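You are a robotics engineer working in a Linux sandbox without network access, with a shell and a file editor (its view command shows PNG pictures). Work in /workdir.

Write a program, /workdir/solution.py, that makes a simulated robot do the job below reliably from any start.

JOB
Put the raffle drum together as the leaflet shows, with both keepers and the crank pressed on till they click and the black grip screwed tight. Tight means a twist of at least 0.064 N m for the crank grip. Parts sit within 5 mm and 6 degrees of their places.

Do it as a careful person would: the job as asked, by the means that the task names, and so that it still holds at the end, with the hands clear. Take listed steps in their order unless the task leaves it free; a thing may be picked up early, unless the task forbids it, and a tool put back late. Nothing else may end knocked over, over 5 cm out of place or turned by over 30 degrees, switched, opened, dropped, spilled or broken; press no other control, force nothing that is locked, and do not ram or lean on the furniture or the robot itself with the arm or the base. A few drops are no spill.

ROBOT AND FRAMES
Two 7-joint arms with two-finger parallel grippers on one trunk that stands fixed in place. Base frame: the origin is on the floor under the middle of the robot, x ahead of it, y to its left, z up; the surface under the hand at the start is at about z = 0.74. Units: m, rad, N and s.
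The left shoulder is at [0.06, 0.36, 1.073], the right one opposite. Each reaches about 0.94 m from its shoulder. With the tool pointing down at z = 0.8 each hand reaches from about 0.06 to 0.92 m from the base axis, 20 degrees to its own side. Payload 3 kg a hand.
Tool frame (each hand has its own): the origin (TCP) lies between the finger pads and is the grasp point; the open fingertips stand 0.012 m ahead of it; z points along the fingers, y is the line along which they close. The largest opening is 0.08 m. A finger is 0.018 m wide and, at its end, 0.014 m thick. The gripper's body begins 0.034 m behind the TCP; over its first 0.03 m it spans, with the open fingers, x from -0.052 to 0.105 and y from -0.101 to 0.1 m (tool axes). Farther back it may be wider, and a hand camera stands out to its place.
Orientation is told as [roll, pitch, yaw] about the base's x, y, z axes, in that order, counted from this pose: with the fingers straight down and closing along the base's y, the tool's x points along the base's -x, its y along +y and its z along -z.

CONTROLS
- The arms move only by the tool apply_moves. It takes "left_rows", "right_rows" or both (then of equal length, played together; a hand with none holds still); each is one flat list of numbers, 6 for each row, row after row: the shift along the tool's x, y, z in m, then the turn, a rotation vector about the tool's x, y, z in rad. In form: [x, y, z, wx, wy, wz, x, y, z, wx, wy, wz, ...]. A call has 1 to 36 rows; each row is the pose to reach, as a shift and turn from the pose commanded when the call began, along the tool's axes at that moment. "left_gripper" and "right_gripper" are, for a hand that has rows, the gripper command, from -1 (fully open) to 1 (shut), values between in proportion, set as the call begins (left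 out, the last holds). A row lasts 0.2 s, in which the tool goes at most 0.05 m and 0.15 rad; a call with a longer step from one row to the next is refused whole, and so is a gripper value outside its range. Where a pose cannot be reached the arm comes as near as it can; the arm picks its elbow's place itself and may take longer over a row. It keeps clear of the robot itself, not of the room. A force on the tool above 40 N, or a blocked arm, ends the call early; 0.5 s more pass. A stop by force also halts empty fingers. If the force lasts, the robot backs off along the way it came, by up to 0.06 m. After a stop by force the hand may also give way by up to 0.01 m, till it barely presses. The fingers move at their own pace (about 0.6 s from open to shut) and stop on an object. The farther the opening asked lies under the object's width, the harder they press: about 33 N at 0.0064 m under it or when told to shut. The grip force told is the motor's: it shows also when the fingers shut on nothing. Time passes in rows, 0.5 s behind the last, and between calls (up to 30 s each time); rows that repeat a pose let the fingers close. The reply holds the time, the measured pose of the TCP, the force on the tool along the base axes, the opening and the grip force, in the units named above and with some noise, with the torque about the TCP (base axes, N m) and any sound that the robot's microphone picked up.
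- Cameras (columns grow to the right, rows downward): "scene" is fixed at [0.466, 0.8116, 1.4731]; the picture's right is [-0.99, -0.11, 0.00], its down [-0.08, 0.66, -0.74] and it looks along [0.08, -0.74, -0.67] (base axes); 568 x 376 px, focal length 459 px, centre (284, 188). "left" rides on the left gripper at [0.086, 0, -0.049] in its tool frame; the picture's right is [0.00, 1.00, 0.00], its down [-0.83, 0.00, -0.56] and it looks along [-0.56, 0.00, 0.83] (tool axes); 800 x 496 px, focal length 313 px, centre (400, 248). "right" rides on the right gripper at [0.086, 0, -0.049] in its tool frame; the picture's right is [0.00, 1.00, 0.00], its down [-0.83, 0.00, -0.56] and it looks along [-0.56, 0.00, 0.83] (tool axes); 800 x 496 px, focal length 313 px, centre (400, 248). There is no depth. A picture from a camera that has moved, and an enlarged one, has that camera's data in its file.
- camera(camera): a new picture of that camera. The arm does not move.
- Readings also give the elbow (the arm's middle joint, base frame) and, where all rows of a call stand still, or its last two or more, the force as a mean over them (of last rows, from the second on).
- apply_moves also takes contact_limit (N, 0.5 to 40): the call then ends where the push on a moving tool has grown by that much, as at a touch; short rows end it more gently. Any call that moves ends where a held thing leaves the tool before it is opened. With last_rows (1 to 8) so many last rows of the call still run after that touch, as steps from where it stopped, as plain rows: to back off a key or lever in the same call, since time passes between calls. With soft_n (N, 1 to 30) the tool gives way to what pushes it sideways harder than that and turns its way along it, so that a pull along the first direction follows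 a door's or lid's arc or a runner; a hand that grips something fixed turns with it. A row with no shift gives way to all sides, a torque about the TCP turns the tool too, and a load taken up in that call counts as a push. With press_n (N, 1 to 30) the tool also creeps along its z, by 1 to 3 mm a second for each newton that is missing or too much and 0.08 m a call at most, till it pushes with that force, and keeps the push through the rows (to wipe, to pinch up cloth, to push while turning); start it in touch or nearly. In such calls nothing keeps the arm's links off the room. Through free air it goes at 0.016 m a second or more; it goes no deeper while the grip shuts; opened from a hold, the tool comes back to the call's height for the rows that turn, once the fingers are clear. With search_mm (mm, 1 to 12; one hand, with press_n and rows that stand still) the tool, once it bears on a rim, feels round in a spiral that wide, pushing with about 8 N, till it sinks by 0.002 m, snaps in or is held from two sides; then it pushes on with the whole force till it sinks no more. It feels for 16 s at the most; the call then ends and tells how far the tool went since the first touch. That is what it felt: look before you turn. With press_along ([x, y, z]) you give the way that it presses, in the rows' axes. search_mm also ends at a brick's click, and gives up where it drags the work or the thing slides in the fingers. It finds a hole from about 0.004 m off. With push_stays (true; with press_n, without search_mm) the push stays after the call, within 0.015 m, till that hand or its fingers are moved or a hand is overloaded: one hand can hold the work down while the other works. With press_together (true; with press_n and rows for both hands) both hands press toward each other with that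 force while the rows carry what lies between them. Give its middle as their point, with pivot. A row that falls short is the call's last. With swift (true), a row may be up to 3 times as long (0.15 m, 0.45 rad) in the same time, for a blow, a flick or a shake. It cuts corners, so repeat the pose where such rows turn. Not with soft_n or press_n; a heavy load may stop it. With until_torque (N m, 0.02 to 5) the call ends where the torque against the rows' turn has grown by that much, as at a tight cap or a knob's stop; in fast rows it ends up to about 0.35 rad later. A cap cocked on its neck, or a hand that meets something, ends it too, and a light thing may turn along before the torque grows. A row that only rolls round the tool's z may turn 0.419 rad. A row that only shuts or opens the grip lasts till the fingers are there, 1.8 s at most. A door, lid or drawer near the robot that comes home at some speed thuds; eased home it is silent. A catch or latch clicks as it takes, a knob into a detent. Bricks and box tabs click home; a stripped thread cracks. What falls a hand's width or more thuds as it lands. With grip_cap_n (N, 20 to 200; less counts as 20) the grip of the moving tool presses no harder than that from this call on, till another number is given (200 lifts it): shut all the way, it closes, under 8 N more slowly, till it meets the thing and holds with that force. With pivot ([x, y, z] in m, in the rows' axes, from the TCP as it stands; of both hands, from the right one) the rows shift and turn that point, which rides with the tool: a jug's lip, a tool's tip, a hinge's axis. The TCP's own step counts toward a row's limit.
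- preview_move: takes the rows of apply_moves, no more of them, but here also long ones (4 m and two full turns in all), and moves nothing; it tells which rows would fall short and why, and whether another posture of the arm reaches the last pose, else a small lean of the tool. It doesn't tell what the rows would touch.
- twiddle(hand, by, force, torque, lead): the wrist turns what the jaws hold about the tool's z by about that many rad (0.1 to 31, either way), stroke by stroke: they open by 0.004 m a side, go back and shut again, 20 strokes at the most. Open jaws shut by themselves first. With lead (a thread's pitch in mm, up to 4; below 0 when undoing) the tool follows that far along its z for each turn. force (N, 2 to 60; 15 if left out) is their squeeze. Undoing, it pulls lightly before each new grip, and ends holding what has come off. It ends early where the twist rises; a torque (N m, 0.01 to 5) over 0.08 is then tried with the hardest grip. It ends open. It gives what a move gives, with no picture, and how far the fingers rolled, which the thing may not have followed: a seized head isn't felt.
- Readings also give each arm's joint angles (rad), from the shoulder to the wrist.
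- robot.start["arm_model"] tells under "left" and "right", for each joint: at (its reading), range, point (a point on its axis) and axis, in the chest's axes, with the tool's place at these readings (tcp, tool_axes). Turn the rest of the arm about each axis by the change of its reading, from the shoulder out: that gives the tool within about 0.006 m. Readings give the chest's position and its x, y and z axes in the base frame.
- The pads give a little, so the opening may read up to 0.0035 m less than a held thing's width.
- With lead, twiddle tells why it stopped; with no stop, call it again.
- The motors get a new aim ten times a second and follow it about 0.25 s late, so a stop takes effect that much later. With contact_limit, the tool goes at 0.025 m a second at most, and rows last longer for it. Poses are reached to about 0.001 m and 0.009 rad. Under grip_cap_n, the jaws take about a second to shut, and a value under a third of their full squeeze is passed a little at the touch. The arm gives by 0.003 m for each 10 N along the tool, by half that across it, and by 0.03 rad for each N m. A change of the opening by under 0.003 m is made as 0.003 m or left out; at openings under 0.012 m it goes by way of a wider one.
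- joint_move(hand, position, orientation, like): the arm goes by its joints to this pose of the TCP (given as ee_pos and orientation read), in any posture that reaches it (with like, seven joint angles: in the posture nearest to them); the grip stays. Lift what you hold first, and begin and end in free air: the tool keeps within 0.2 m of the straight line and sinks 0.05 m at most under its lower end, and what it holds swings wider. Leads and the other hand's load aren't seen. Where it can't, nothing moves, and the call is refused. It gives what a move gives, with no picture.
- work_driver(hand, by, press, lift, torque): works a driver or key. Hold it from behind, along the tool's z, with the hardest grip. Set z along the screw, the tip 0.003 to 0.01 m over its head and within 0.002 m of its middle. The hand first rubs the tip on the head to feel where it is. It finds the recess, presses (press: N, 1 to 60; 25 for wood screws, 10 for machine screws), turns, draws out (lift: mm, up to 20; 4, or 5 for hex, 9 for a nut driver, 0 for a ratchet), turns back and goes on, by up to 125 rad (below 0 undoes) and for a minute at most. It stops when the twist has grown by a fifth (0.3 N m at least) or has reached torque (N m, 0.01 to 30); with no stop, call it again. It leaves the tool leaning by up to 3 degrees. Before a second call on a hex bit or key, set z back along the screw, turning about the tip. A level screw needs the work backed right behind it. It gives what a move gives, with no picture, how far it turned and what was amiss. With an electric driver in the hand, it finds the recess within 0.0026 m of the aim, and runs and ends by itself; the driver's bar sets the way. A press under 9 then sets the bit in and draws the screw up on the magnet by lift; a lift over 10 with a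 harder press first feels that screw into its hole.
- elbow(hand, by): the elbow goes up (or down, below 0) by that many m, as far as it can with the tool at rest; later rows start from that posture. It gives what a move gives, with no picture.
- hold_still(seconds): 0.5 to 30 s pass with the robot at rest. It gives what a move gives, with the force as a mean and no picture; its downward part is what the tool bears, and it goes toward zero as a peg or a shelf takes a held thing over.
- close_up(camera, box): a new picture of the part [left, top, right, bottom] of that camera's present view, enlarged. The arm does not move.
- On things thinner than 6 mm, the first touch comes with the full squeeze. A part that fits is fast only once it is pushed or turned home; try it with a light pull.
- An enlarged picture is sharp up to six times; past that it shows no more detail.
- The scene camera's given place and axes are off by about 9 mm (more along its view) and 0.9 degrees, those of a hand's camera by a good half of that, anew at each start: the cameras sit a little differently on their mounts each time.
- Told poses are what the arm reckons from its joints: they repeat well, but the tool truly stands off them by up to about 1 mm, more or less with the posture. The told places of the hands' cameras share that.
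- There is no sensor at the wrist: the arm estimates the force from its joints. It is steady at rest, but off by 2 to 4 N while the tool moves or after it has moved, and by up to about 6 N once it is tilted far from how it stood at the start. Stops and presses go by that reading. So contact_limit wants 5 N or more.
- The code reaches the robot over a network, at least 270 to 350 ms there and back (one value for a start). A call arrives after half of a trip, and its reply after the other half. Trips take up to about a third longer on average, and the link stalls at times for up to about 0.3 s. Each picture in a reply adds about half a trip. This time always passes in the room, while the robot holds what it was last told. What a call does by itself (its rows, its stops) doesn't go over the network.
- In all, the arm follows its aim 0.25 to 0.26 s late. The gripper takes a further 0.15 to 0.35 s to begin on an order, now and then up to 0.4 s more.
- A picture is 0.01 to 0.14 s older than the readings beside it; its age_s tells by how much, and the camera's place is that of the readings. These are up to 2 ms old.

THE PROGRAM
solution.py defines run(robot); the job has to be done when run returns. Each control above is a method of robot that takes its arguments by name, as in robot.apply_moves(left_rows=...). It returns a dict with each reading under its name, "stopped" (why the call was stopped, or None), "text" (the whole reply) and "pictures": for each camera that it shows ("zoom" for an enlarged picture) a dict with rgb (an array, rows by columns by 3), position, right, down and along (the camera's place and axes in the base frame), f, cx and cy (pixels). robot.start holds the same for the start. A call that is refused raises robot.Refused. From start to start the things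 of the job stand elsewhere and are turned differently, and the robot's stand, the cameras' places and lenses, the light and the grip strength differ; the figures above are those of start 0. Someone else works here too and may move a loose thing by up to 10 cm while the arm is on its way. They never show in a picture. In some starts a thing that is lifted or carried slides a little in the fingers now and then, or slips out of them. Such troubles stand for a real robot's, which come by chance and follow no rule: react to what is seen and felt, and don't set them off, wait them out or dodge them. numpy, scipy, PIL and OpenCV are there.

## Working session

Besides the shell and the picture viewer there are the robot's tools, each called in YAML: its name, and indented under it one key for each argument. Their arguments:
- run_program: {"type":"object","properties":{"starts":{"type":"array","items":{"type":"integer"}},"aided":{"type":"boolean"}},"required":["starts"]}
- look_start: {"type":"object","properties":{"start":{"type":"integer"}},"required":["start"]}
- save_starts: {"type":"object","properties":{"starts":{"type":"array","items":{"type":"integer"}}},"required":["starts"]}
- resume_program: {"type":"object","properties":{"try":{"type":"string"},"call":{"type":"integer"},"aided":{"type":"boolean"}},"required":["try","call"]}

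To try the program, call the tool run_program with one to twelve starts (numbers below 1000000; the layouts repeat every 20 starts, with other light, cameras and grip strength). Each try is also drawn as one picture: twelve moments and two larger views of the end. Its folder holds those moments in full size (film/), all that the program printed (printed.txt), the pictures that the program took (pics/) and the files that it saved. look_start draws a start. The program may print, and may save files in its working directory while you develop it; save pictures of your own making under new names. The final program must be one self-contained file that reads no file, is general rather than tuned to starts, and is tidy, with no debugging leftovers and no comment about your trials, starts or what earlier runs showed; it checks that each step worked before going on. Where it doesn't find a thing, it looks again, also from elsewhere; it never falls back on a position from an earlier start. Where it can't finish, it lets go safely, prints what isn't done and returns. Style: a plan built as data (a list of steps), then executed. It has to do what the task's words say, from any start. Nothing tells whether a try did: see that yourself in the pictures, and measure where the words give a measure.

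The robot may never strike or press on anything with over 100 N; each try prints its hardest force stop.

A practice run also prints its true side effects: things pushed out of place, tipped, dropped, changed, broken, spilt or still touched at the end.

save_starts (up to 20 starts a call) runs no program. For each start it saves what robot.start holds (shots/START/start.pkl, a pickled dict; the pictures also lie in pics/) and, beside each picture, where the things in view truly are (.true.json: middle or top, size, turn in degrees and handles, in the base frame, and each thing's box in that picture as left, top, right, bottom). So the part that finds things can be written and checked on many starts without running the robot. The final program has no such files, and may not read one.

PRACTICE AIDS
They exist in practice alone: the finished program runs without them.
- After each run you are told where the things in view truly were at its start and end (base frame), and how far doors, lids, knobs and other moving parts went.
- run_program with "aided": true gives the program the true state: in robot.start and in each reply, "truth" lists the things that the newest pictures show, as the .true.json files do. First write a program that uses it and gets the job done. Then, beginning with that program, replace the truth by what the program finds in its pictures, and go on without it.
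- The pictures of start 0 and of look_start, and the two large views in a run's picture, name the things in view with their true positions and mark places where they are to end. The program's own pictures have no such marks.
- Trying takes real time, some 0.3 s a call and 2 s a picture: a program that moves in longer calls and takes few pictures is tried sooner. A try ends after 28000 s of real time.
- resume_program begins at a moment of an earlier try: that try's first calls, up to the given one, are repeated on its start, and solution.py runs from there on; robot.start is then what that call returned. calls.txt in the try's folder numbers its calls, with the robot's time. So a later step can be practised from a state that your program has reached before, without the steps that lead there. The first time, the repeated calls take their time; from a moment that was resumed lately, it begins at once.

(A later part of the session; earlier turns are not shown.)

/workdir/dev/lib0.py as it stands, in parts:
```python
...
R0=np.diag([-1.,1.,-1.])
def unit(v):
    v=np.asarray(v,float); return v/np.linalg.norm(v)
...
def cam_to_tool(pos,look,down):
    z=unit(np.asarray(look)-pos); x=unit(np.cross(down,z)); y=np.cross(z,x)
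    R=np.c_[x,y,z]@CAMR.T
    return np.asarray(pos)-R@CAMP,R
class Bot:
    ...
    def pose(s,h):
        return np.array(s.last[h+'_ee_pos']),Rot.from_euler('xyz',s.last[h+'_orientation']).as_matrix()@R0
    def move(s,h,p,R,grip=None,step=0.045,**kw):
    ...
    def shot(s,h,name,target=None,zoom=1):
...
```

View /workdir/pics/a.png

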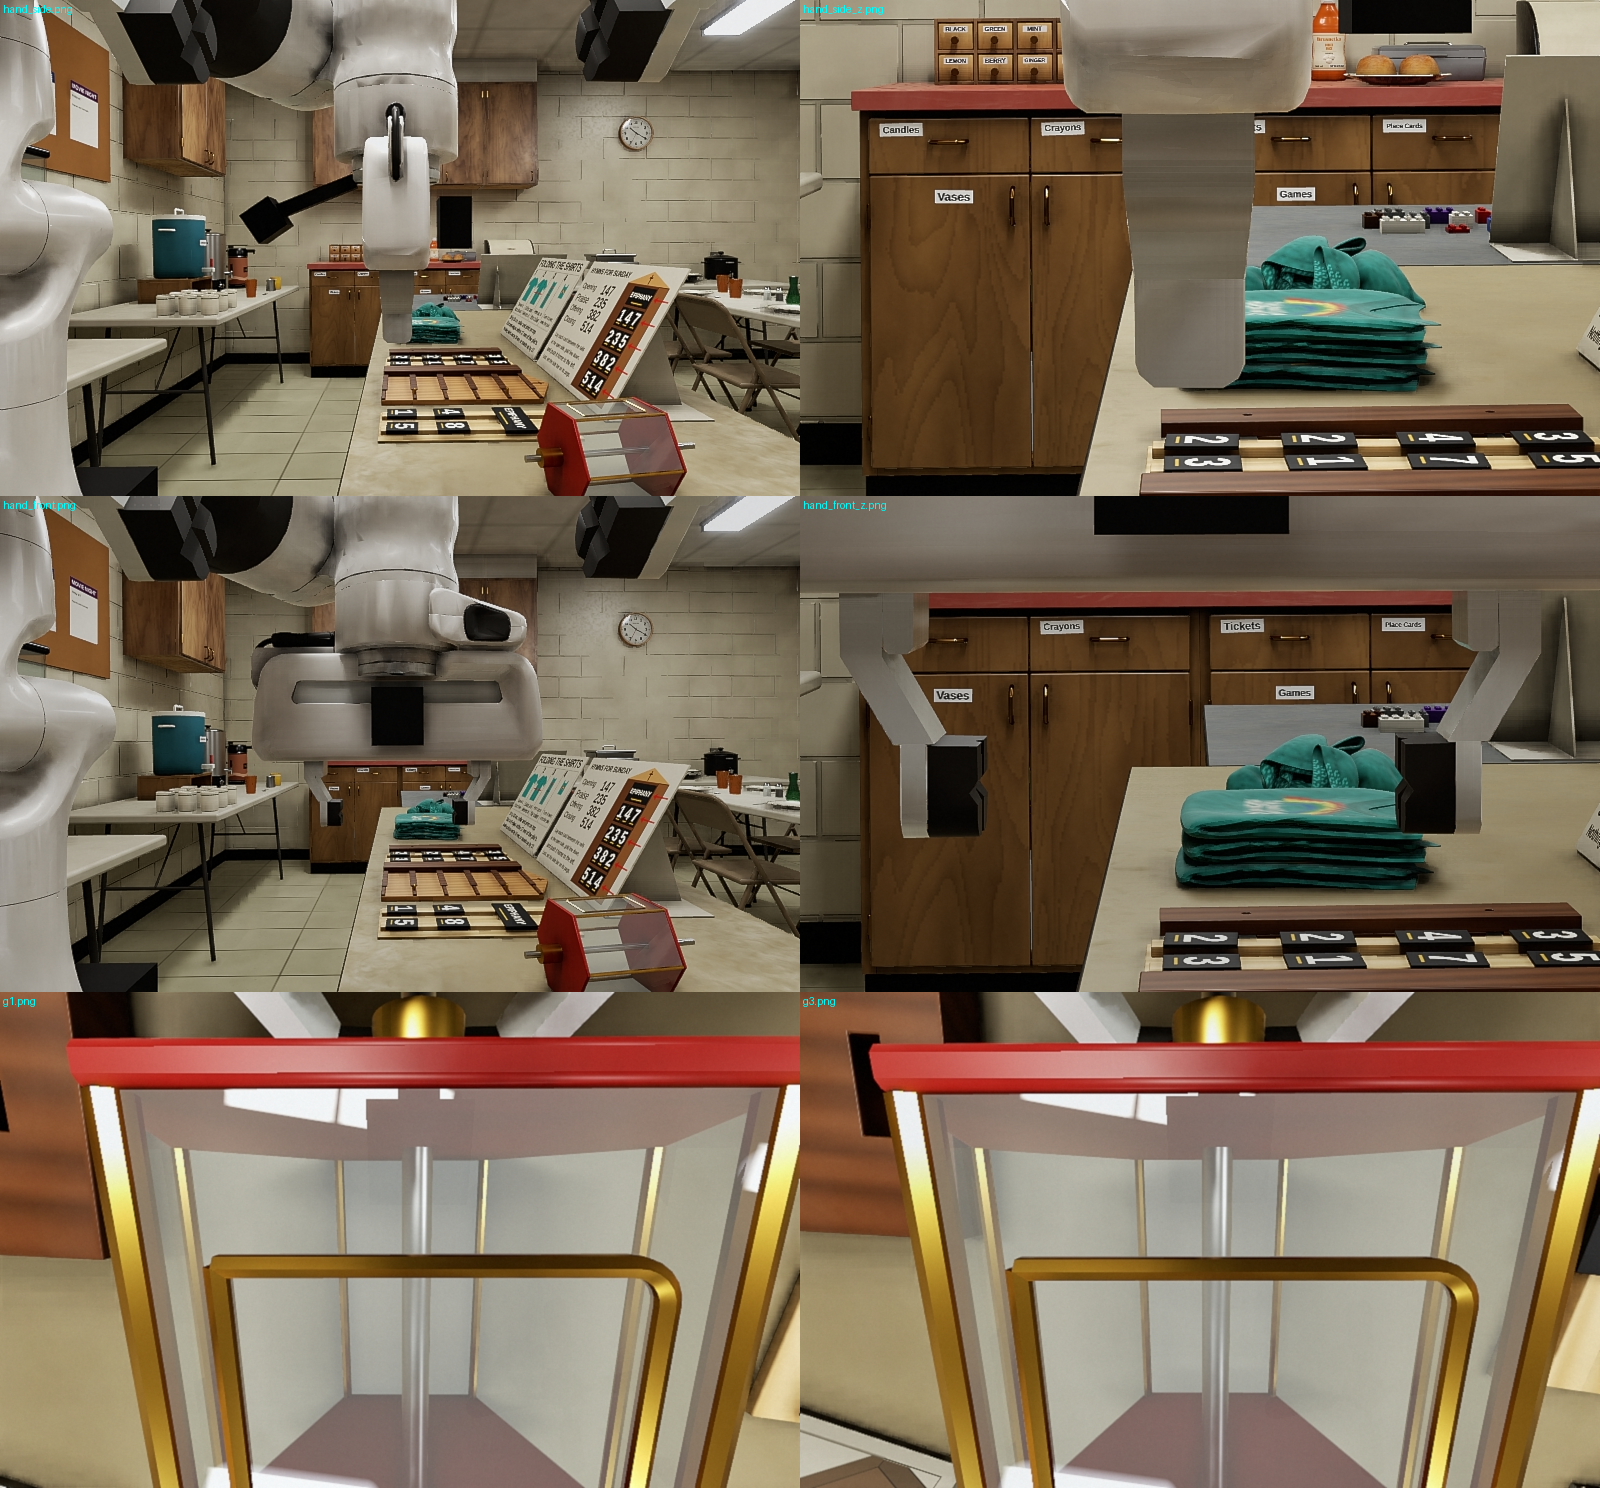

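```bash
cd /workdir
python3 - <<'E'
import pickle,glob,numpy as np
from scipy.spatial.transform import Rotation as Rot
np.set_printoptions(precision=4,suppress=True)
for f in sorted(glob.glob('runs/003_start0/*.pkl'))[:14]+glob.glob('runs/004_start0/g*.pkl'):
    d=pickle.load(open(f,'rb')); p,R=d['tool']
    C=np.c_[d['right'],d['down'],d['along']]
    print(f[16:],R.T@(d['position']-p),(R.T@C)[:,2],(R.T@C)[:,0],d['f'],d['cx'],d['cy'])
for s in range(6):
    d=pickle.load(open(f'shots/{s}/start.pkl','rb'))
    for h in ['left','right']:
        R=Rot.from_euler('xyz',d[h+'_orientation']).as_matrix()@np.diag([-1,1,-1]); q=d['pictures'][h]
        print(s,h,R.T@(q['position']-d[h+'_ee_pos']),R.T@q['along'])
m=d['arm_model']
for h in m:
    a=m[h]; P=np.array(a['point']); A=np.array(a['axis']); A/=np.linalg.norm(A,axis=1)[:,None]; t=np.array(a['tcp']); X=np.array(a['tool_axes'])
    for i in range(7):
        R=Rot.from_rotvec(-A[i]*a['at'][i]).as_matrix(); o=P[i].copy()
        P[i+1:]=(P[i+1:]-o)@R.T+o; A[i+1:]=A[i+1:]@R.T; t=R@(t-o)+o; X=X@R.T
    print(h);print(np.c_[P,A]);print(t);print(X)
E
python3 - <<'E'
import pickle,numpy as np,cv2
np.set_printoptions(precision=4,suppress=True)
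def bp(name,pts,z,off=(0,0)):
    d=pickle.load(open(f'/workdir/runs/003_start0/{name}.pkl','rb'))
    C=np.c_[d['right'],d['down'],d['along']]
    pts=np.array(pts,float)-off; pts=np.c_[800-pts[:,0],496-pts[:,1]]
    r=np.c_[(pts[:,0]-d['cx'])/d['f'],(pts[:,1]-d['cy'])/d['f'],np.ones(len(pts))]@C.T
    return d['position']+r*((z-d['position'][2])/r[:,2])[:,None]
P=np.array([(111,951),(744,882),(678,528),(151,620)],np.float32)
H=cv2.getPerspectiveTransform(P,np.array([(-125,-75),(125,-75),(125,75),(-125,75)],np.float32))
print(cv2.perspectiveTransform(np.array([[(185,787),(213,783),(220,694),(194,698),(611,727),(644,722),(629,629),(599,633),(260,901),(563,866),(561,846),(262,883)]],np.float32),H)[0].round(1))
Q=bp('post_top',[(246,430),(349,430),(352,426),(353,374),(371,374),(339,122),(337,59),(318,59),(313,68),(312,123),(290,123),(290,68),(285,58),(266,58),(264,122),(225,373),(243,373),(242,425)],0.752)
o=(Q[0]+Q[1])/2; u=(Q[6]+Q[13])/2-o; L=np.linalg.norm(u); u/=L; v=np.cross([0,0,1],u)
print(L,(np.c_[(Q-o)@v,(Q-o)@u]*0.143/L*1000).round(1))
E
```

```text
base_top.pkl [ 0.0866 -0.0005 -0.049 ] [-0.563  -0.002   0.8265] [-0.0004  1.0001  0.0021] 564.0 236.3 256.2
crank_side.pkl [ 0.0872 -0.0002 -0.0489] [-0.561  -0.0033  0.8278] [0.0012 1.     0.0049] 1253.4 401.6 250.8
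crank_top.pkl [ 0.087  -0.0004 -0.0495] [-0.5616 -0.0013  0.8274] [0.0014 1.     0.0026] 1253.4 405.2 252.0
drum_front.pkl [ 0.0857  0.0008 -0.0484] [-0.5613 -0.001   0.8277] [0.0001 1.     0.0012] 626.7 396.0 246.6
drum_front_z.pkl [ 0.0857  0.0006 -0.0484] [-0.5608 -0.0013  0.8281] [-0.0003  1.      0.0013] 1879.3 406.9 364.1
drum_top.pkl [ 0.0859 -0.0011 -0.0496] [-0.5629 -0.0012  0.8265] [-0.0025  1.     -0.0001] 470.0 391.4 184.3
drum_top0.pkl [ 0.0864 -0.     -0.0489] [-0.5625 -0.0029  0.8268] [-0.0012  1.      0.0027] 1566.8 407.5 251.5
drum_top_far.pkl [ 0.0859 -0.0014 -0.0495] [-0.5628 -0.0014  0.8265] [-0.0027  1.     -0.    ] 1566.8 287.0 -494.5
grip_side.pkl [ 0.087  -0.0002 -0.049 ] [-0.5608 -0.0036  0.8279] [0.0009 1.     0.005 ] 1253.4 6.0 519.2
grip_top.pkl [ 0.0875 -0.0006 -0.0493] [-0.5615 -0.0008  0.8275] [0.0007 1.     0.0014] 1566.8 394.0 249.5
keeper_side.pkl [ 0.0859  0.     -0.0487] [-0.5629 -0.0011  0.8265] [-0.0002  1.      0.0013] 1566.8 398.5 239.5
keeper_top.pkl [ 0.0862  0.0001 -0.0488] [-0.5616 -0.0017  0.8274] [-0.0002  1.      0.0019] 1566.8 404.5 245.5
leaf.pkl [ 0.086  -0.0002 -0.0495] [-0.5634 -0.0001  0.8261] [-0.0005  1.     -0.0003] 313.4 400.0 248.0
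leaf00.pkl [ 0.0862 -0.0002 -0.0493] [-0.5636  0.0003  0.826 ] [-0.0002  1.     -0.0004] 1410.4 -152.9 -170.6
g3.pkl [ 0.086  -0.0002 -0.0485] [-0.5631  0.0002  0.8264] [0.0008 1.     0.0004] 313.4 400.0 248.0
g1.pkl [ 0.0858  0.0002 -0.0485] [-0.5624  0.0001  0.8268] [0.0005 1.     0.0003] 313.4 400.0 248.0
g2.pkl [ 0.086  -0.0002 -0.0485] [-0.5631  0.0002  0.8264] [0.0008 1.     0.0004] 313.4 400.0 248.0
g0.pkl [ 0.0855  0.0002 -0.0488] [-0.5621  0.0018  0.8271] [ 0.001   1.     -0.0015] 313.4 400.0 248.0
0 left [ 0.0859  0.0003 -0.0486] [-0.5624 -0.0012  0.8268]
0 right [ 0.0867 -0.0011 -0.0492] [-0.5626  0.      0.8268]
1 left [ 0.0859  0.0003 -0.0491] [-0.5626 -0.0008  0.8267]
1 right [ 0.0867 -0.0004 -0.0493] [-0.5629  0.0012  0.8264]
2 left [ 0.0859 -0.     -0.0487] [-0.5638  0.0024  0.8259]
2 right [ 0.0868 -0.0004 -0.0491] [-0.5638  0.0013  0.8259]
3 left [ 0.0858  0.     -0.0487] [-0.5615  0.0003  0.8275]
3 right [ 0.0869 -0.0003 -0.0495] [-0.5612  0.0005  0.8278]
4 left [ 0.086   0.0002 -0.0488] [-0.5637 -0.0016  0.826 ]
4 right [ 0.087  -0.0002 -0.0493] [-0.5628 -0.002   0.8265]
5 left [ 0.0859  0.0002 -0.0486] [-0.5624 -0.0019  0.8268]
5 right [ 0.087  -0.0001 -0.0496] [-0.5618 -0.001   0.8272]
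left
[[ 0.06    0.36    0.      0.      0.     -1.    ]
 [ 0.06    0.36    0.      0.      1.      0.    ]
 [ 0.06    0.36    0.316  -0.0001 -0.     -1.    ]
 [ 0.1425  0.36    0.316   0.      1.      0.    ]
 [ 0.06    0.3601  0.7    -0.0001  0.     -1.    ]
 [ 0.06    0.3601  0.7     0.      1.      0.    ]
 [-0.028   0.36    0.807  -0.0002  0.     -1.    ]]
[-0.0279  0.36    0.907 ]
[[ 1.     -0.     -0.0002]
 [ 0.      1.      0.    ]
 [ 0.0002 -0.      1.    ]]
right
[[ 0.06   -0.36    0.      0.      0.      1.    ]
 [ 0.06   -0.36    0.     -0.      1.      0.    ]
 [ 0.06   -0.36    0.316   0.0001 -0.      1.    ]
 [ 0.1425 -0.36    0.316  -0.      1.     -0.    ]
 [ 0.06   -0.36    0.6999  0.0002  0.0001  1.    ]
 [ 0.06   -0.36    0.6999 -0.0001  1.     -0.    ]
 [-0.028  -0.36    0.807  -0.      0.      1.    ]]
[-0.028 -0.36   0.907]
[[ 1.      0.0001  0.    ]
 [-0.0001  1.     -0.    ]
 [-0.      0.      1.    ]]
[[-98.9 -10.5]
 [-85.8 -10.5]
 [-85.8  30.6]
 [-98.5  30.7]
 [ 85.3 -10.4]
 [ 98.4 -10.3]
 [ 97.9  30.9]
 [ 85.4  31.2]
 [-61.3 -62.1]
 [ 60.8 -62.1]
 [ 60.8 -54.6]
 [-60.8 -55.1]]
0.1375273721891774 [[ 18.3  -0.1]
 [-18.3   0.1]
 [-19.4   1.4]
 [-19.9  19. ]
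 [-26.5  19. ]
 [-15.4 115.4]
 [-14.7 142.9]
 [ -6.8 142.8]
 [ -4.8 138.8]
 [ -4.5 114.9]
 [  4.3 114.9]
 [  4.7 138.7]
 [  6.8 143.2]
 [ 14.7 143.1]
 [ 14.8 115.3]
 [ 26.6  19.2]
 [ 20.   19.2]
 [ 19.8   1.6]]
```

```bash
cd /workdir; cat dev/lib0.py > solution.py; cat >> solution.py <<'E'
def run(robot):
    b=Bot(robot)
    def truth(n): return [t for t in robot.start['truth'] if t['name']==n]
    c=np.array(truth('raffle base')[0]['centre'])
    pickle.dump(robot.start['truth'],open('truth.pk','wb'))
    b.move('left',[0.35,0.45,1.05],R0)
    for h,sg in (('right',-1),('left',1)):
        S=np.array([0.06,0.36*sg,c[2]]); u=unit(c-S); v=np.cross([0,0,1],u); z=np.array([0,0,1.])
        for k,(pos,down) in enumerate([(c-u*0.10+z*0.27,u),(c-u*0.22+z*0.2,u),(c-u*0.15+v*0.12+z*0.24,u-v*0.8),(c-u*0.15-v*0.12+z*0.24,u+v*0.8),(c-u*0.13+v*0.05+z*0.26,-v),(c-u*0.13-v*0.05+z*0.26,v),(c-u*0.25+z*0.35,u)]):
            p,R=cam_to_tool(pos,c,down)
            if k==5: b.move(h,*cam_to_tool(pos,c,u))
            b.move(h,p,R); b.last=robot.hold_still(seconds=0.5); b.shot(h,f'{h}_b{k}',c,1.5 if k<6 else 2.2)
            if k==0:
                b.shot(h,f'{h}_wide')
        b.move(h,[0.45,0.25*sg,0.95],R0);b.last=robot.hold_still(seconds=0.5)
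        p,R=b.pose(h)
        for s in (-1,1):
            b.shot(h,f'{h}_f{s}',p+R@[0,s*0.05,-0.006],3.5)
        b.move(h,p,R,grip=1);b.last=robot.hold_still(seconds=0.5)
        b.shot(h,f'{h}_f0',p+R@[0,0,-0.006],3.5)
        b.move(h,[0.35,0.45*sg,1.05],R0,grip=-1)
E
```

```text
(no output)
```

run_program:
  starts: [0,1,2,3]
  aided: true

```text
start 0: the program ran to its end; ended at 101 s after 63 calls; force stops 0; side effects: none; picture: runs/005_start0/film.png
truly, at the start (base frame, m): raffle base middle [0.691, 0.147, 0.753], turned -84.0 degrees; forked post middle [0.702, -0.063, 0.746], turned -2.0 degrees; forked post middle [0.704, -0.141, 0.746], turned 4.0 degrees; ticket drum middle [0.76, 0.396, 0.795], turned -171.0 degrees; raffle sign middle [0.552, 0.244, 0.768], turned -79.0 degrees; brass keeper middle [0.488, 0.117, 0.748], turned -15.0 degrees; brass keeper middle [0.49, 0.349, 0.748], turned 8.0 degrees; drum crank middle [0.539, 0.004, 0.75], turned 87.0 degrees; crank grip middle [0.487, 0.04, 0.752], turned 25.0 degrees; sign rest middle [0.552, 0.244, 0.747], turned -79.0 degrees; number card middle [0.506, 0.601, 0.754], turned -92.0 degrees; number card middle [0.588, 0.601, 0.754], turned -89.0 degrees; number card middle [0.506, 0.669, 0.754], turned -90.0 degrees
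truly, at the end (base frame, m): raffle base middle [0.691, 0.147, 0.753], turned -84.0 degrees; forked post middle [0.702, -0.063, 0.746], turned -2.0 degrees; forked post middle [0.704, -0.141, 0.746], turned 4.0 degrees; ticket drum middle [0.76, 0.396, 0.795], turned -171.0 degrees; raffle sign middle [0.552, 0.244, 0.768], turned -79.0 degrees; brass keeper middle [0.488, 0.117, 0.748], turned -15.0 degrees; brass keeper middle [0.49, 0.349, 0.748], turned 8.0 degrees; drum crank middle [0.539, 0.004, 0.75], turned 87.0 degrees; crank grip middle [0.487, 0.04, 0.752], turned 25.0 degrees; sign rest middle [0.552, 0.244, 0.747], turned -79.0 degrees
move left [0.35 0.45 1.05] err [-0.0003 -0.0003 -0.0005] 0.0054 None [1.2, -1.0, -1.6] []
move right [0.6689 0.1293 0.9548] err [-0.0143 -0.0282  0.005 ] 0.0778 None [1.0, -2.5, 0.3] []
move right [0.5936 0.0687 0.9254] err [ 0.0004  0.0003 -0.0001] 0.007 None [1.6, -0.6, 0.3] []
move right [0.5884 0.1468 0.9508] err [-0.0008 -0.0005 -0.    ] 0.0057 None [0.4, -1.7, 0.1] []
move right [0.6687 0.0469 0.9508] err [0.0004 0.0004 0.0003] 0.0069 None [-0.4, 0.0, -0.9] []
move right [0.6226 0.0818 0.9412] err [-0.0001 -0.0006  0.0002] 0.0053 None [2.1, -3.5, -0.4] []
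move right [0.6748 0.0845 0.9535] err [ 0.0006  0.0009 -0.0003] 0.0052 None [0.1, 0.5, 0.1] []
move right [0.6126 0.0943 0.9412] err [-0.0002  0.0001  0.0001] 0.0028 None [0.1, -1.0, -2.9] []
move right [0.564 0.045 1.056] err [-0.0004 -0.0005  0.0004] 0.0079 None [-1.1, -2.2, -1.1] []
move right [ 0.45 -0.25  0.95] err [-0.0018 -0.0003  0.0018] 0.0046 None [0.0, 0.1, -0.2] []
move right [ 0.4486 -0.2503  0.9518] err [0. 0. 0.] 0.0 None [-0.3, -2.2, -1.8] []
move right [ 0.35 -0.45  1.05] err [-0.0008  0.0004 -0.0005] 0.0045 None [1.8, -2.8, -1.1] []
move left [0.6642 0.156  0.9548] err [0.0003 0.002  0.0015] 0.0039 None [-0.1, -2.6, 0.0] []
move left [0.5726 0.187  0.9254] err [-0.0008 -0.002  -0.001 ] 0.0062 None [0.8, -1.8, -0.9] []
move left [0.6356 0.2333 0.9508] err [ 0.0002  0.0006 -0.    ] 0.0083 None [-0.3, -1.4, -0.2] []
move left [0.5946 0.1119 0.9508] err [-0.0006  0.0002 -0.0003] 0.0077 None [0.1, -1.7, -0.2] []
move left [0.5993 0.1695 0.9412] err [ 0.0003 -0.0005  0.0001] 0.009 None [0.3, -0.9, -1.5] []
move left [0.6296 0.127  0.9535] err [-0.0004  0.0003  0.0003] 0.0071 None [1.5, -1.4, 0.2] []
move left [0.6044 0.1847 0.9412] err [ 0.0005  0.0002 -0.0002] 0.0036 None [0.0, -0.3, -0.6] []
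move left [0.5367 0.1991 1.056 ] err [-0.0001  0.0006 -0.0001] 0.0061 None [-0.3, 1.3, -0.9] []
move left [0.45 0.25 0.95] err [-0.0002 -0.0013  0.0001] 0.007 None [-0.3, -1.4, -1.0] []
move left [0.4501 0.2487 0.9502] err [0. 0. 0.] 0.0 None [-0.5, -0.2, -0.6] []
move left [0.35 0.45 1.05] err [-0.0009  0.0004 -0.0009] 0.0073 None [1.3, -0.3, 0.0] []

start 1: the program ran to its end; ended at 109 s after 63 calls; force stops 0; side effects: none; picture: runs/005_start1/film.png
truly, at the start (base frame, m): raffle base middle [0.518, 0.022, 0.753], turned -90.0 degrees; forked post middle [0.576, -0.153, 0.746], turned 2.0 degrees; forked post middle [0.675, -0.262, 0.746], turned 6.0 degrees; ticket drum middle [0.546, 0.296, 0.795], turned 177.0 degrees; raffle sign middle [0.364, -0.052, 0.768], turned -78.0 degrees; brass keeper middle [0.388, 0.351, 0.748], turned -74.0 degrees; brass keeper middle [0.405, 0.166, 0.748], turned 127.0 degrees; drum crank middle [0.371, 0.095, 0.75], turned 144.0 degrees; crank grip middle [0.534, -0.241, 0.752], turned -127.0 degrees; sign rest middle [0.364, -0.052, 0.747], turned -78.0 degrees; leaflet middle [0.841, 0.03, 0.873], turned -94.0 degrees
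truly, at the end (base frame, m): raffle base middle [0.518, 0.022, 0.753], turned -90.0 degrees; forked post middle [0.576, -0.153, 0.746], turned 2.0 degrees; forked post middle [0.675, -0.262, 0.746], turned 6.0 degrees; ticket drum middle [0.546, 0.296, 0.795], turned 177.0 degrees; raffle sign middle [0.364, -0.052, 0.768], turned -78.0 degrees; brass keeper middle [0.388, 0.351, 0.748], turned -74.0 degrees; brass keeper middle [0.405, 0.166, 0.748], turned 127.0 degrees; drum crank middle [0.371, 0.095, 0.75], turned 144.0 degrees; crank grip middle [0.534, -0.241, 0.752], turned -127.0 degrees; number card middle [0.406, 0.501, 0.754], turned -92.0 degrees; number card middle [0.406, 0.569, 0.754], turned -90.0 degrees; number card middle [0.488, 0.501, 0.754], turned -89.0 degrees; number card middle [0.488, 0.569, 0.754], turned -88.0 degrees; card rest middle [0.529, 0.535, 0.746], turned -90.0 degrees; heading card middle [0.595, 0.535, 0.754], turned -89.0 degrees
move left [0.35 0.45 1.05] err [0.0016 0.0002 0.0003] 0.002 None [-0.9, -1.2, -0.6] []
move right [0.4963 0.0039 0.9548] err [ 0.0001 -0.001   0.0006] 0.0027 None [1.0, -1.0, 1.0] []
move right [ 0.4221 -0.058   0.9254] err [-0.0004  0.0019 -0.001 ] 0.003 None [0.4, -0.9, 2.4] []
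move right [0.4155 0.0199 0.9508] err [ 0.0004 -0.0013 -0.0002] 0.0094 None [0.6, -0.7, 0.7] []
move right [ 0.4975 -0.0785  0.9508] err [ 0.0002 -0.0003 -0.0004] 0.0078 None [0.2, -0.3, 1.1] []
move right [ 0.4508 -0.0444  0.9412] err [-0.      0.0007 -0.    ] 0.0035 None [1.1, -1.4, 2.3] []
move right [ 0.503  -0.0407  0.9535] err [ 0.     -0.0003 -0.0007] 0.0012 None [0.5, -1.6, 1.1] []
move right [ 0.4406 -0.0322  0.9412] err [-0.0002 -0.0002  0.0002] 0.0021 None [-0.6, 0.8, 1.3] []
move right [ 0.3929 -0.0823  1.056 ] err [-0.0001  0.0007  0.0003] 0.0049 None [0.3, -1.1, 0.3] []
move right [ 0.45 -0.25  0.95] err [-0.0004 -0.0006 -0.0001] 0.0099 None [-0.3, -1.5, 1.6] []
move right [ 0.45   -0.25    0.9502] err [ 0.     -0.0001  0.    ] 0.0 None [-0.5, -2.3, 1.5] []
move right [ 0.35 -0.45  1.05] err [-0.0003  0.0005 -0.0004] 0.0073 None [0.7, -0.7, 0.7] []
move left [0.4952 0.0388 0.9548] err [-0.0008  0.001   0.0007] 0.0033 None [-0.8, -1.3, -1.4] []
move left [0.4175 0.0962 0.9254] err [ 0.0002 -0.0014 -0.0001] 0.007 None [-0.7, 1.0, -0.5] []
move left [0.4916 0.1211 0.9508] err [-0.0005  0.0005 -0.    ] 0.0083 None [-0.4, 0.7, -0.2] []
move left [0.4155 0.018  0.9508] err [0.0004 0.0002 0.0005] 0.0077 None [0.0, 0.5, -0.4] []
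move left [0.4375 0.0715 0.9412] err [-0.0006  0.0008 -0.0002] 0.0056 None [1.6, 0.9, 0.0] []
move left [0.4535 0.0217 0.9535] err [ 0.0001 -0.0002 -0.0002] 0.0039 None [-1.5, 0.3, -0.3] []
move left [0.447  0.0843 0.9412] err [-0.      0.0003  0.0001] 0.0047 None [1.3, 0.6, 0.1] []
move left [0.3869 0.1187 1.056 ] err [-0.0007  0.0005 -0.0001] 0.0054 None [-0.3, 0.3, -1.1] []
move left [0.45 0.25 0.95] err [0.0001 0.0002 0.0004] 0.0045 None [-0.7, -0.1, 0.5] []
move left [0.4494 0.25   0.9504] err [0. 0. 0.] 0.0 None [-0.4, -0.2, 0.0] []
move left [0.35 0.45 1.05] err [-0.0013 -0.0013 -0.0001] 0.0042 None [0.2, -0.7, -1.0] []

start 2: the program ran to its end; ended at 104 s after 63 calls; force stops 0; side effects: none; picture: runs/005_start2/film.png
truly, at the start (base frame, m): raffle base middle [0.66, 0.047, 0.753], turned 82.0 degrees; forked post middle [0.749, -0.143, 0.746], turned 11.0 degrees; forked post middle [0.708, -0.24, 0.746], turned 7.0 degrees; ticket drum middle [0.679, 0.278, 0.795], turned 177.0 degrees; raffle sign middle [0.51, 0.015, 0.768], turned -105.0 degrees; brass keeper middle [0.442, 0.177, 0.748], turned 73.0 degrees; brass keeper middle [0.586, 0.387, 0.748], turned -153.0 degrees; drum crank middle [0.599, -0.149, 0.75], turned -48.0 degrees; crank grip middle [0.457, -0.115, 0.752], turned 16.0 degrees; number card middle [0.506, 0.501, 0.754], turned -92.0 degrees; sign rest middle [0.51, 0.015, 0.747], turned -105.0 degrees; number card middle [0.588, 0.501, 0.754], turned -89.0 degrees; number card middle [0.506, 0.569, 0.754], turned -90.0 degrees; card rest middle [0.629, 0.535, 0.746], turned -90.0 degrees; number card middle [0.588, 0.569, 0.754], turned -88.0 degrees
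truly, at the end (base frame, m): raffle base middle [0.66, 0.047, 0.753], turned 82.0 degrees; forked post middle [0.749, -0.143, 0.746], turned 11.0 degrees; forked post middle [0.708, -0.24, 0.746], turned 7.0 degrees; ticket drum middle [0.679, 0.278, 0.795], turned 177.0 degrees; raffle sign middle [0.51, 0.015, 0.768], turned -105.0 degrees; brass keeper middle [0.442, 0.177, 0.748], turned 73.0 degrees; brass keeper middle [0.586, 0.387, 0.748], turned -153.0 degrees; drum crank middle [0.599, -0.149, 0.75], turned -48.0 degrees; crank grip middle [0.457, -0.115, 0.752], turned 16.0 degrees; number card middle [0.506, 0.501, 0.754], turned -92.0 degrees; number card middle [0.506, 0.569, 0.754], turned -90.0 degrees; number card middle [0.588, 0.501, 0.754], turned -89.0 degrees; number card middle [0.588, 0.569, 0.754], turned -88.0 degrees; card rest middle [0.629, 0.535, 0.746], turned -90.0 degrees
move left [0.35 0.45 1.05] err [-0.0003 -0.0009 -0.0001] 0.0036 None [1.1, -0.7, -0.7] []
move right [0.6366 0.0311 0.9548] err [-0.0002  0.0004 -0.0006] 0.0034 None [1.6, 0.3, 0.0] []
move right [ 0.5566 -0.0231  0.9254] err [ 0.0001 -0.0012  0.0005] 0.0057 None [-0.3, 0.0, 0.9] []
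move right [0.5578 0.0551 0.9508] err [-0.0002  0.0001 -0.    ] 0.006 None [0.4, -0.9, 2.4] []
move right [ 0.6297 -0.051   0.9508] err [0.0002 0.0007 0.0002] 0.005 None [0.2, 0.7, 1.9] []
move right [ 0.5866 -0.0124  0.9412] err [-0.001   0.0001 -0.0003] 0.0038 None [1.7, 0.5, 1.4] []
move right [ 0.6388 -0.014   0.9535] err [-0.0001 -0.0005 -0.0004] 0.0048 None [1.7, 1.0, 1.8] []
move right [5.776e-01 8.000e-04 9.412e-01] err [0.0006 0.0006 0.0002] 0.0092 None [1.8, -0.9, 1.9] []
move right [ 0.5252 -0.0444  1.056 ] err [-0.0001 -0.0001  0.0005] 0.001 None [-0.6, 1.0, 0.7] []
move right [ 0.45 -0.25  0.95] err [-0.0003 -0.0001  0.0005] 0.0036 None [1.0, 0.4, 1.0] []
move right [ 0.4492 -0.25    0.9503] err [0.     0.     0.0001] 0.0 None [1.1, 0.0, 0.5] []
move right [ 0.35 -0.45  1.05] err [0.0004 0.0008 0.0001] 0.0067 None [-0.3, 0.9, 1.1] []
move left [0.6349 0.0601 0.9548] err [-0.0009 -0.0009  0.0003] 0.0026 None [0.4, -0.8, 0.3] []
move left [0.5492 0.1048 0.9254] err [ 0.0014 -0.0003  0.0005] 0.003 None [-0.6, 0.8, -0.2] []
move left [0.6186 0.1408 0.9508] err [-0.0011  0.0004  0.0009] 0.003 None [0.5, -0.1, -0.8] []
move left [0.5594 0.0272 0.9508] err [0.0004 0.0009 0.0003] 0.0025 None [2.4, 1.3, -1.1] []
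move left [0.5729 0.0835 0.9412] err [-0.0006  0.0004 -0.0004] 0.0057 None [-0.6, 0.8, -0.3] []
move left [0.5963 0.0367 0.9535] err [ 0.0005  0.0006 -0.0003] 0.006 None [1.3, 0.4, -0.3] []
move left [0.5802 0.0976 0.9412] err [ 0.0004 -0.      0.0002] 0.0012 None [0.4, 0.2, -0.5] []
move left [0.5156 0.1223 1.056 ] err [ 0.     -0.0001 -0.0001] 0.0014 None [2.0, -0.2, 0.1] []
move left [0.45 0.25 0.95] err [-0.0002  0.0008  0.0003] 0.0058 None [-0.9, -0.2, 0.0] []
move left [0.4498 0.2504 0.9502] err [0.0001 0.0001 0.    ] 0.007 None [-0.6, 0.4, -0.2] []
move left [0.35 0.45 1.05] err [-0.001  -0.0001  0.    ] 0.0042 None [1.4, 1.4, -0.7] []

start 3: the program ran to its end; ended at 109 s after 63 calls; force stops 0; side effects: none; picture: runs/005_start3/film.png
truly, at the start (base frame, m): raffle base middle [0.544, 0.048, 0.753], turned -108.0 degrees; forked post middle [0.599, -0.152, 0.746], turned -11.0 degrees; forked post middle [0.559, -0.256, 0.746], turned 8.0 degrees; ticket drum middle [0.502, 0.292, 0.795], turned 174.0 degrees; raffle sign middle [0.32, 0.041, 0.768], turned -92.0 degrees; brass keeper middle [0.397, 0.425, 0.748], turned 1.0 degrees; brass keeper middle [0.329, 0.166, 0.748], turned 5.0 degrees; drum crank middle [0.464, -0.181, 0.75], turned -178.0 degrees; crank grip middle [0.372, -0.207, 0.752], turned -166.0 degrees; leaflet middle [0.778, 0.143, 0.873], turned -90.0 degrees; sign rest middle [0.32, 0.041, 0.747], turned -92.0 degrees
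truly, at the end (base frame, m): raffle base middle [0.544, 0.048, 0.753], turned -108.0 degrees; forked post middle [0.599, -0.152, 0.746], turned -11.0 degrees; forked post middle [0.559, -0.256, 0.746], turned 8.0 degrees; ticket drum middle [0.502, 0.292, 0.795], turned 174.0 degrees; raffle sign middle [0.32, 0.041, 0.768], turned -92.0 degrees; brass keeper middle [0.397, 0.425, 0.748], turned 1.0 degrees; brass keeper middle [0.329, 0.166, 0.748], turned 5.0 degrees; drum crank middle [0.464, -0.181, 0.75], turned -178.0 degrees; crank grip middle [0.372, -0.207, 0.752], turned -166.0 degrees; number card middle [0.356, 0.501, 0.754], turned -92.0 degrees; number card middle [0.438, 0.501, 0.754], turned -89.0 degrees; number card middle [0.438, 0.569, 0.754], turned -88.0 degrees; card rest middle [0.479, 0.535, 0.746], turned -90.0 degrees; heading card middle [0.545, 0.535, 0.754], turned -89.0 degrees
move left [0.35 0.45 1.05] err [ 0.0015 -0.0005  0.0002] 0.0 None [-1.9, -1.0, 0.4] []
move right [0.5224 0.0298 0.9548] err [0.0001 0.0003 0.    ] 0.0051 None [1.1, -1.1, -1.0] []
move right [ 0.4485 -0.0325  0.9254] err [ 0.0006  0.0004 -0.0001] 0.0044 None [1.1, -0.9, 0.9] []
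move right [0.4415 0.0454 0.9508] err [-0.0004 -0.0002 -0.0001] 0.0056 None [1.9, -1.4, -1.7] []
move right [ 0.5241 -0.0526  0.9508] err [ 0.0003 -0.0003  0.0001] 0.0074 None [2.0, -0.3, -0.9] []
move right [ 0.4772 -0.0188  0.9412] err [-0.0003 -0.0004 -0.0004] 0.0037 None [-0.3, -1.6, 0.3] []
move right [ 0.5293 -0.0148  0.9535] err [-0.0002  0.0005 -0.0002] 0.0049 None [-0.5, -0.4, -1.3] []
move right [ 0.4669 -0.0066  0.9412] err [ 0.0001 -0.0001  0.0001] 0.0051 None [2.1, -3.5, 1.9] []
move right [ 0.4194 -0.057   1.056 ] err [ 0.0009 -0.0003  0.001 ] 0.0024 None [1.3, 0.4, -1.0] []
move right [ 0.45 -0.25  0.95] err [-0.0003  0.0011 -0.0002] 0.0045 None [1.9, -0.1, -1.1] []
move right [ 0.4496 -0.2489  0.9498] err [0. 0. 0.] 0.0 None [2.0, -0.1, -1.1] []
move right [ 0.35 -0.45  1.05] err [ 0.0004 -0.0004 -0.0002] 0.0058 None [-0.1, 0.1, 0.3] []
move left [0.5202 0.0633 0.9548] err [-0.0014  0.0011 -0.0004] 0.0038 None [0.9, -1.2, 0.1] []
move left [0.439  0.1157 0.9254] err [0.0007 0.0003 0.0001] 0.0042 None [-0.6, 0.3, -1.2] []
move left [0.5114 0.1452 0.9508] err [-0.0013  0.0003 -0.0003] 0.0022 None [0.3, -1.2, -0.3] []
move left [0.442  0.0375 0.9508] err [ 0.0002 -0.0005 -0.    ] 0.0032 None [-0.3, -1.5, -0.4] []
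move left [0.4606 0.0923 0.9412] err [ 0.      0.0003 -0.    ] 0.0025 None [-0.1, -0.7, 0.7] []
move left [0.4796 0.0436 0.9535] err [-0.0001 -0.0001  0.0002] 0.0072 None [0.7, 0.0, -1.8] []
move left [0.4692 0.1057 0.9412] err [-0.0003 -0.     -0.    ] 0.0026 None [0.2, -2.0, -0.3] []
move left [0.4071 0.1363 1.056 ] err [ 0.0007  0.0015 -0.0004] 0.0065 None [-1.6, -1.5, -0.9] []
move left [0.45 0.25 0.95] err [-0.0003 -0.0006 -0.0002] 0.0054 None [-0.8, 0.1, 0.5] []
move left [0.4496 0.2493 0.9503] err [ 0.      0.     -0.0001] 0.0 None [-0.2, -0.6, 0.4] []
move left [0.35 0.45 1.05] err [ 0.      0.0002 -0.0014] 0.0054 None [-0.8, -1.6, 0.0] []
```

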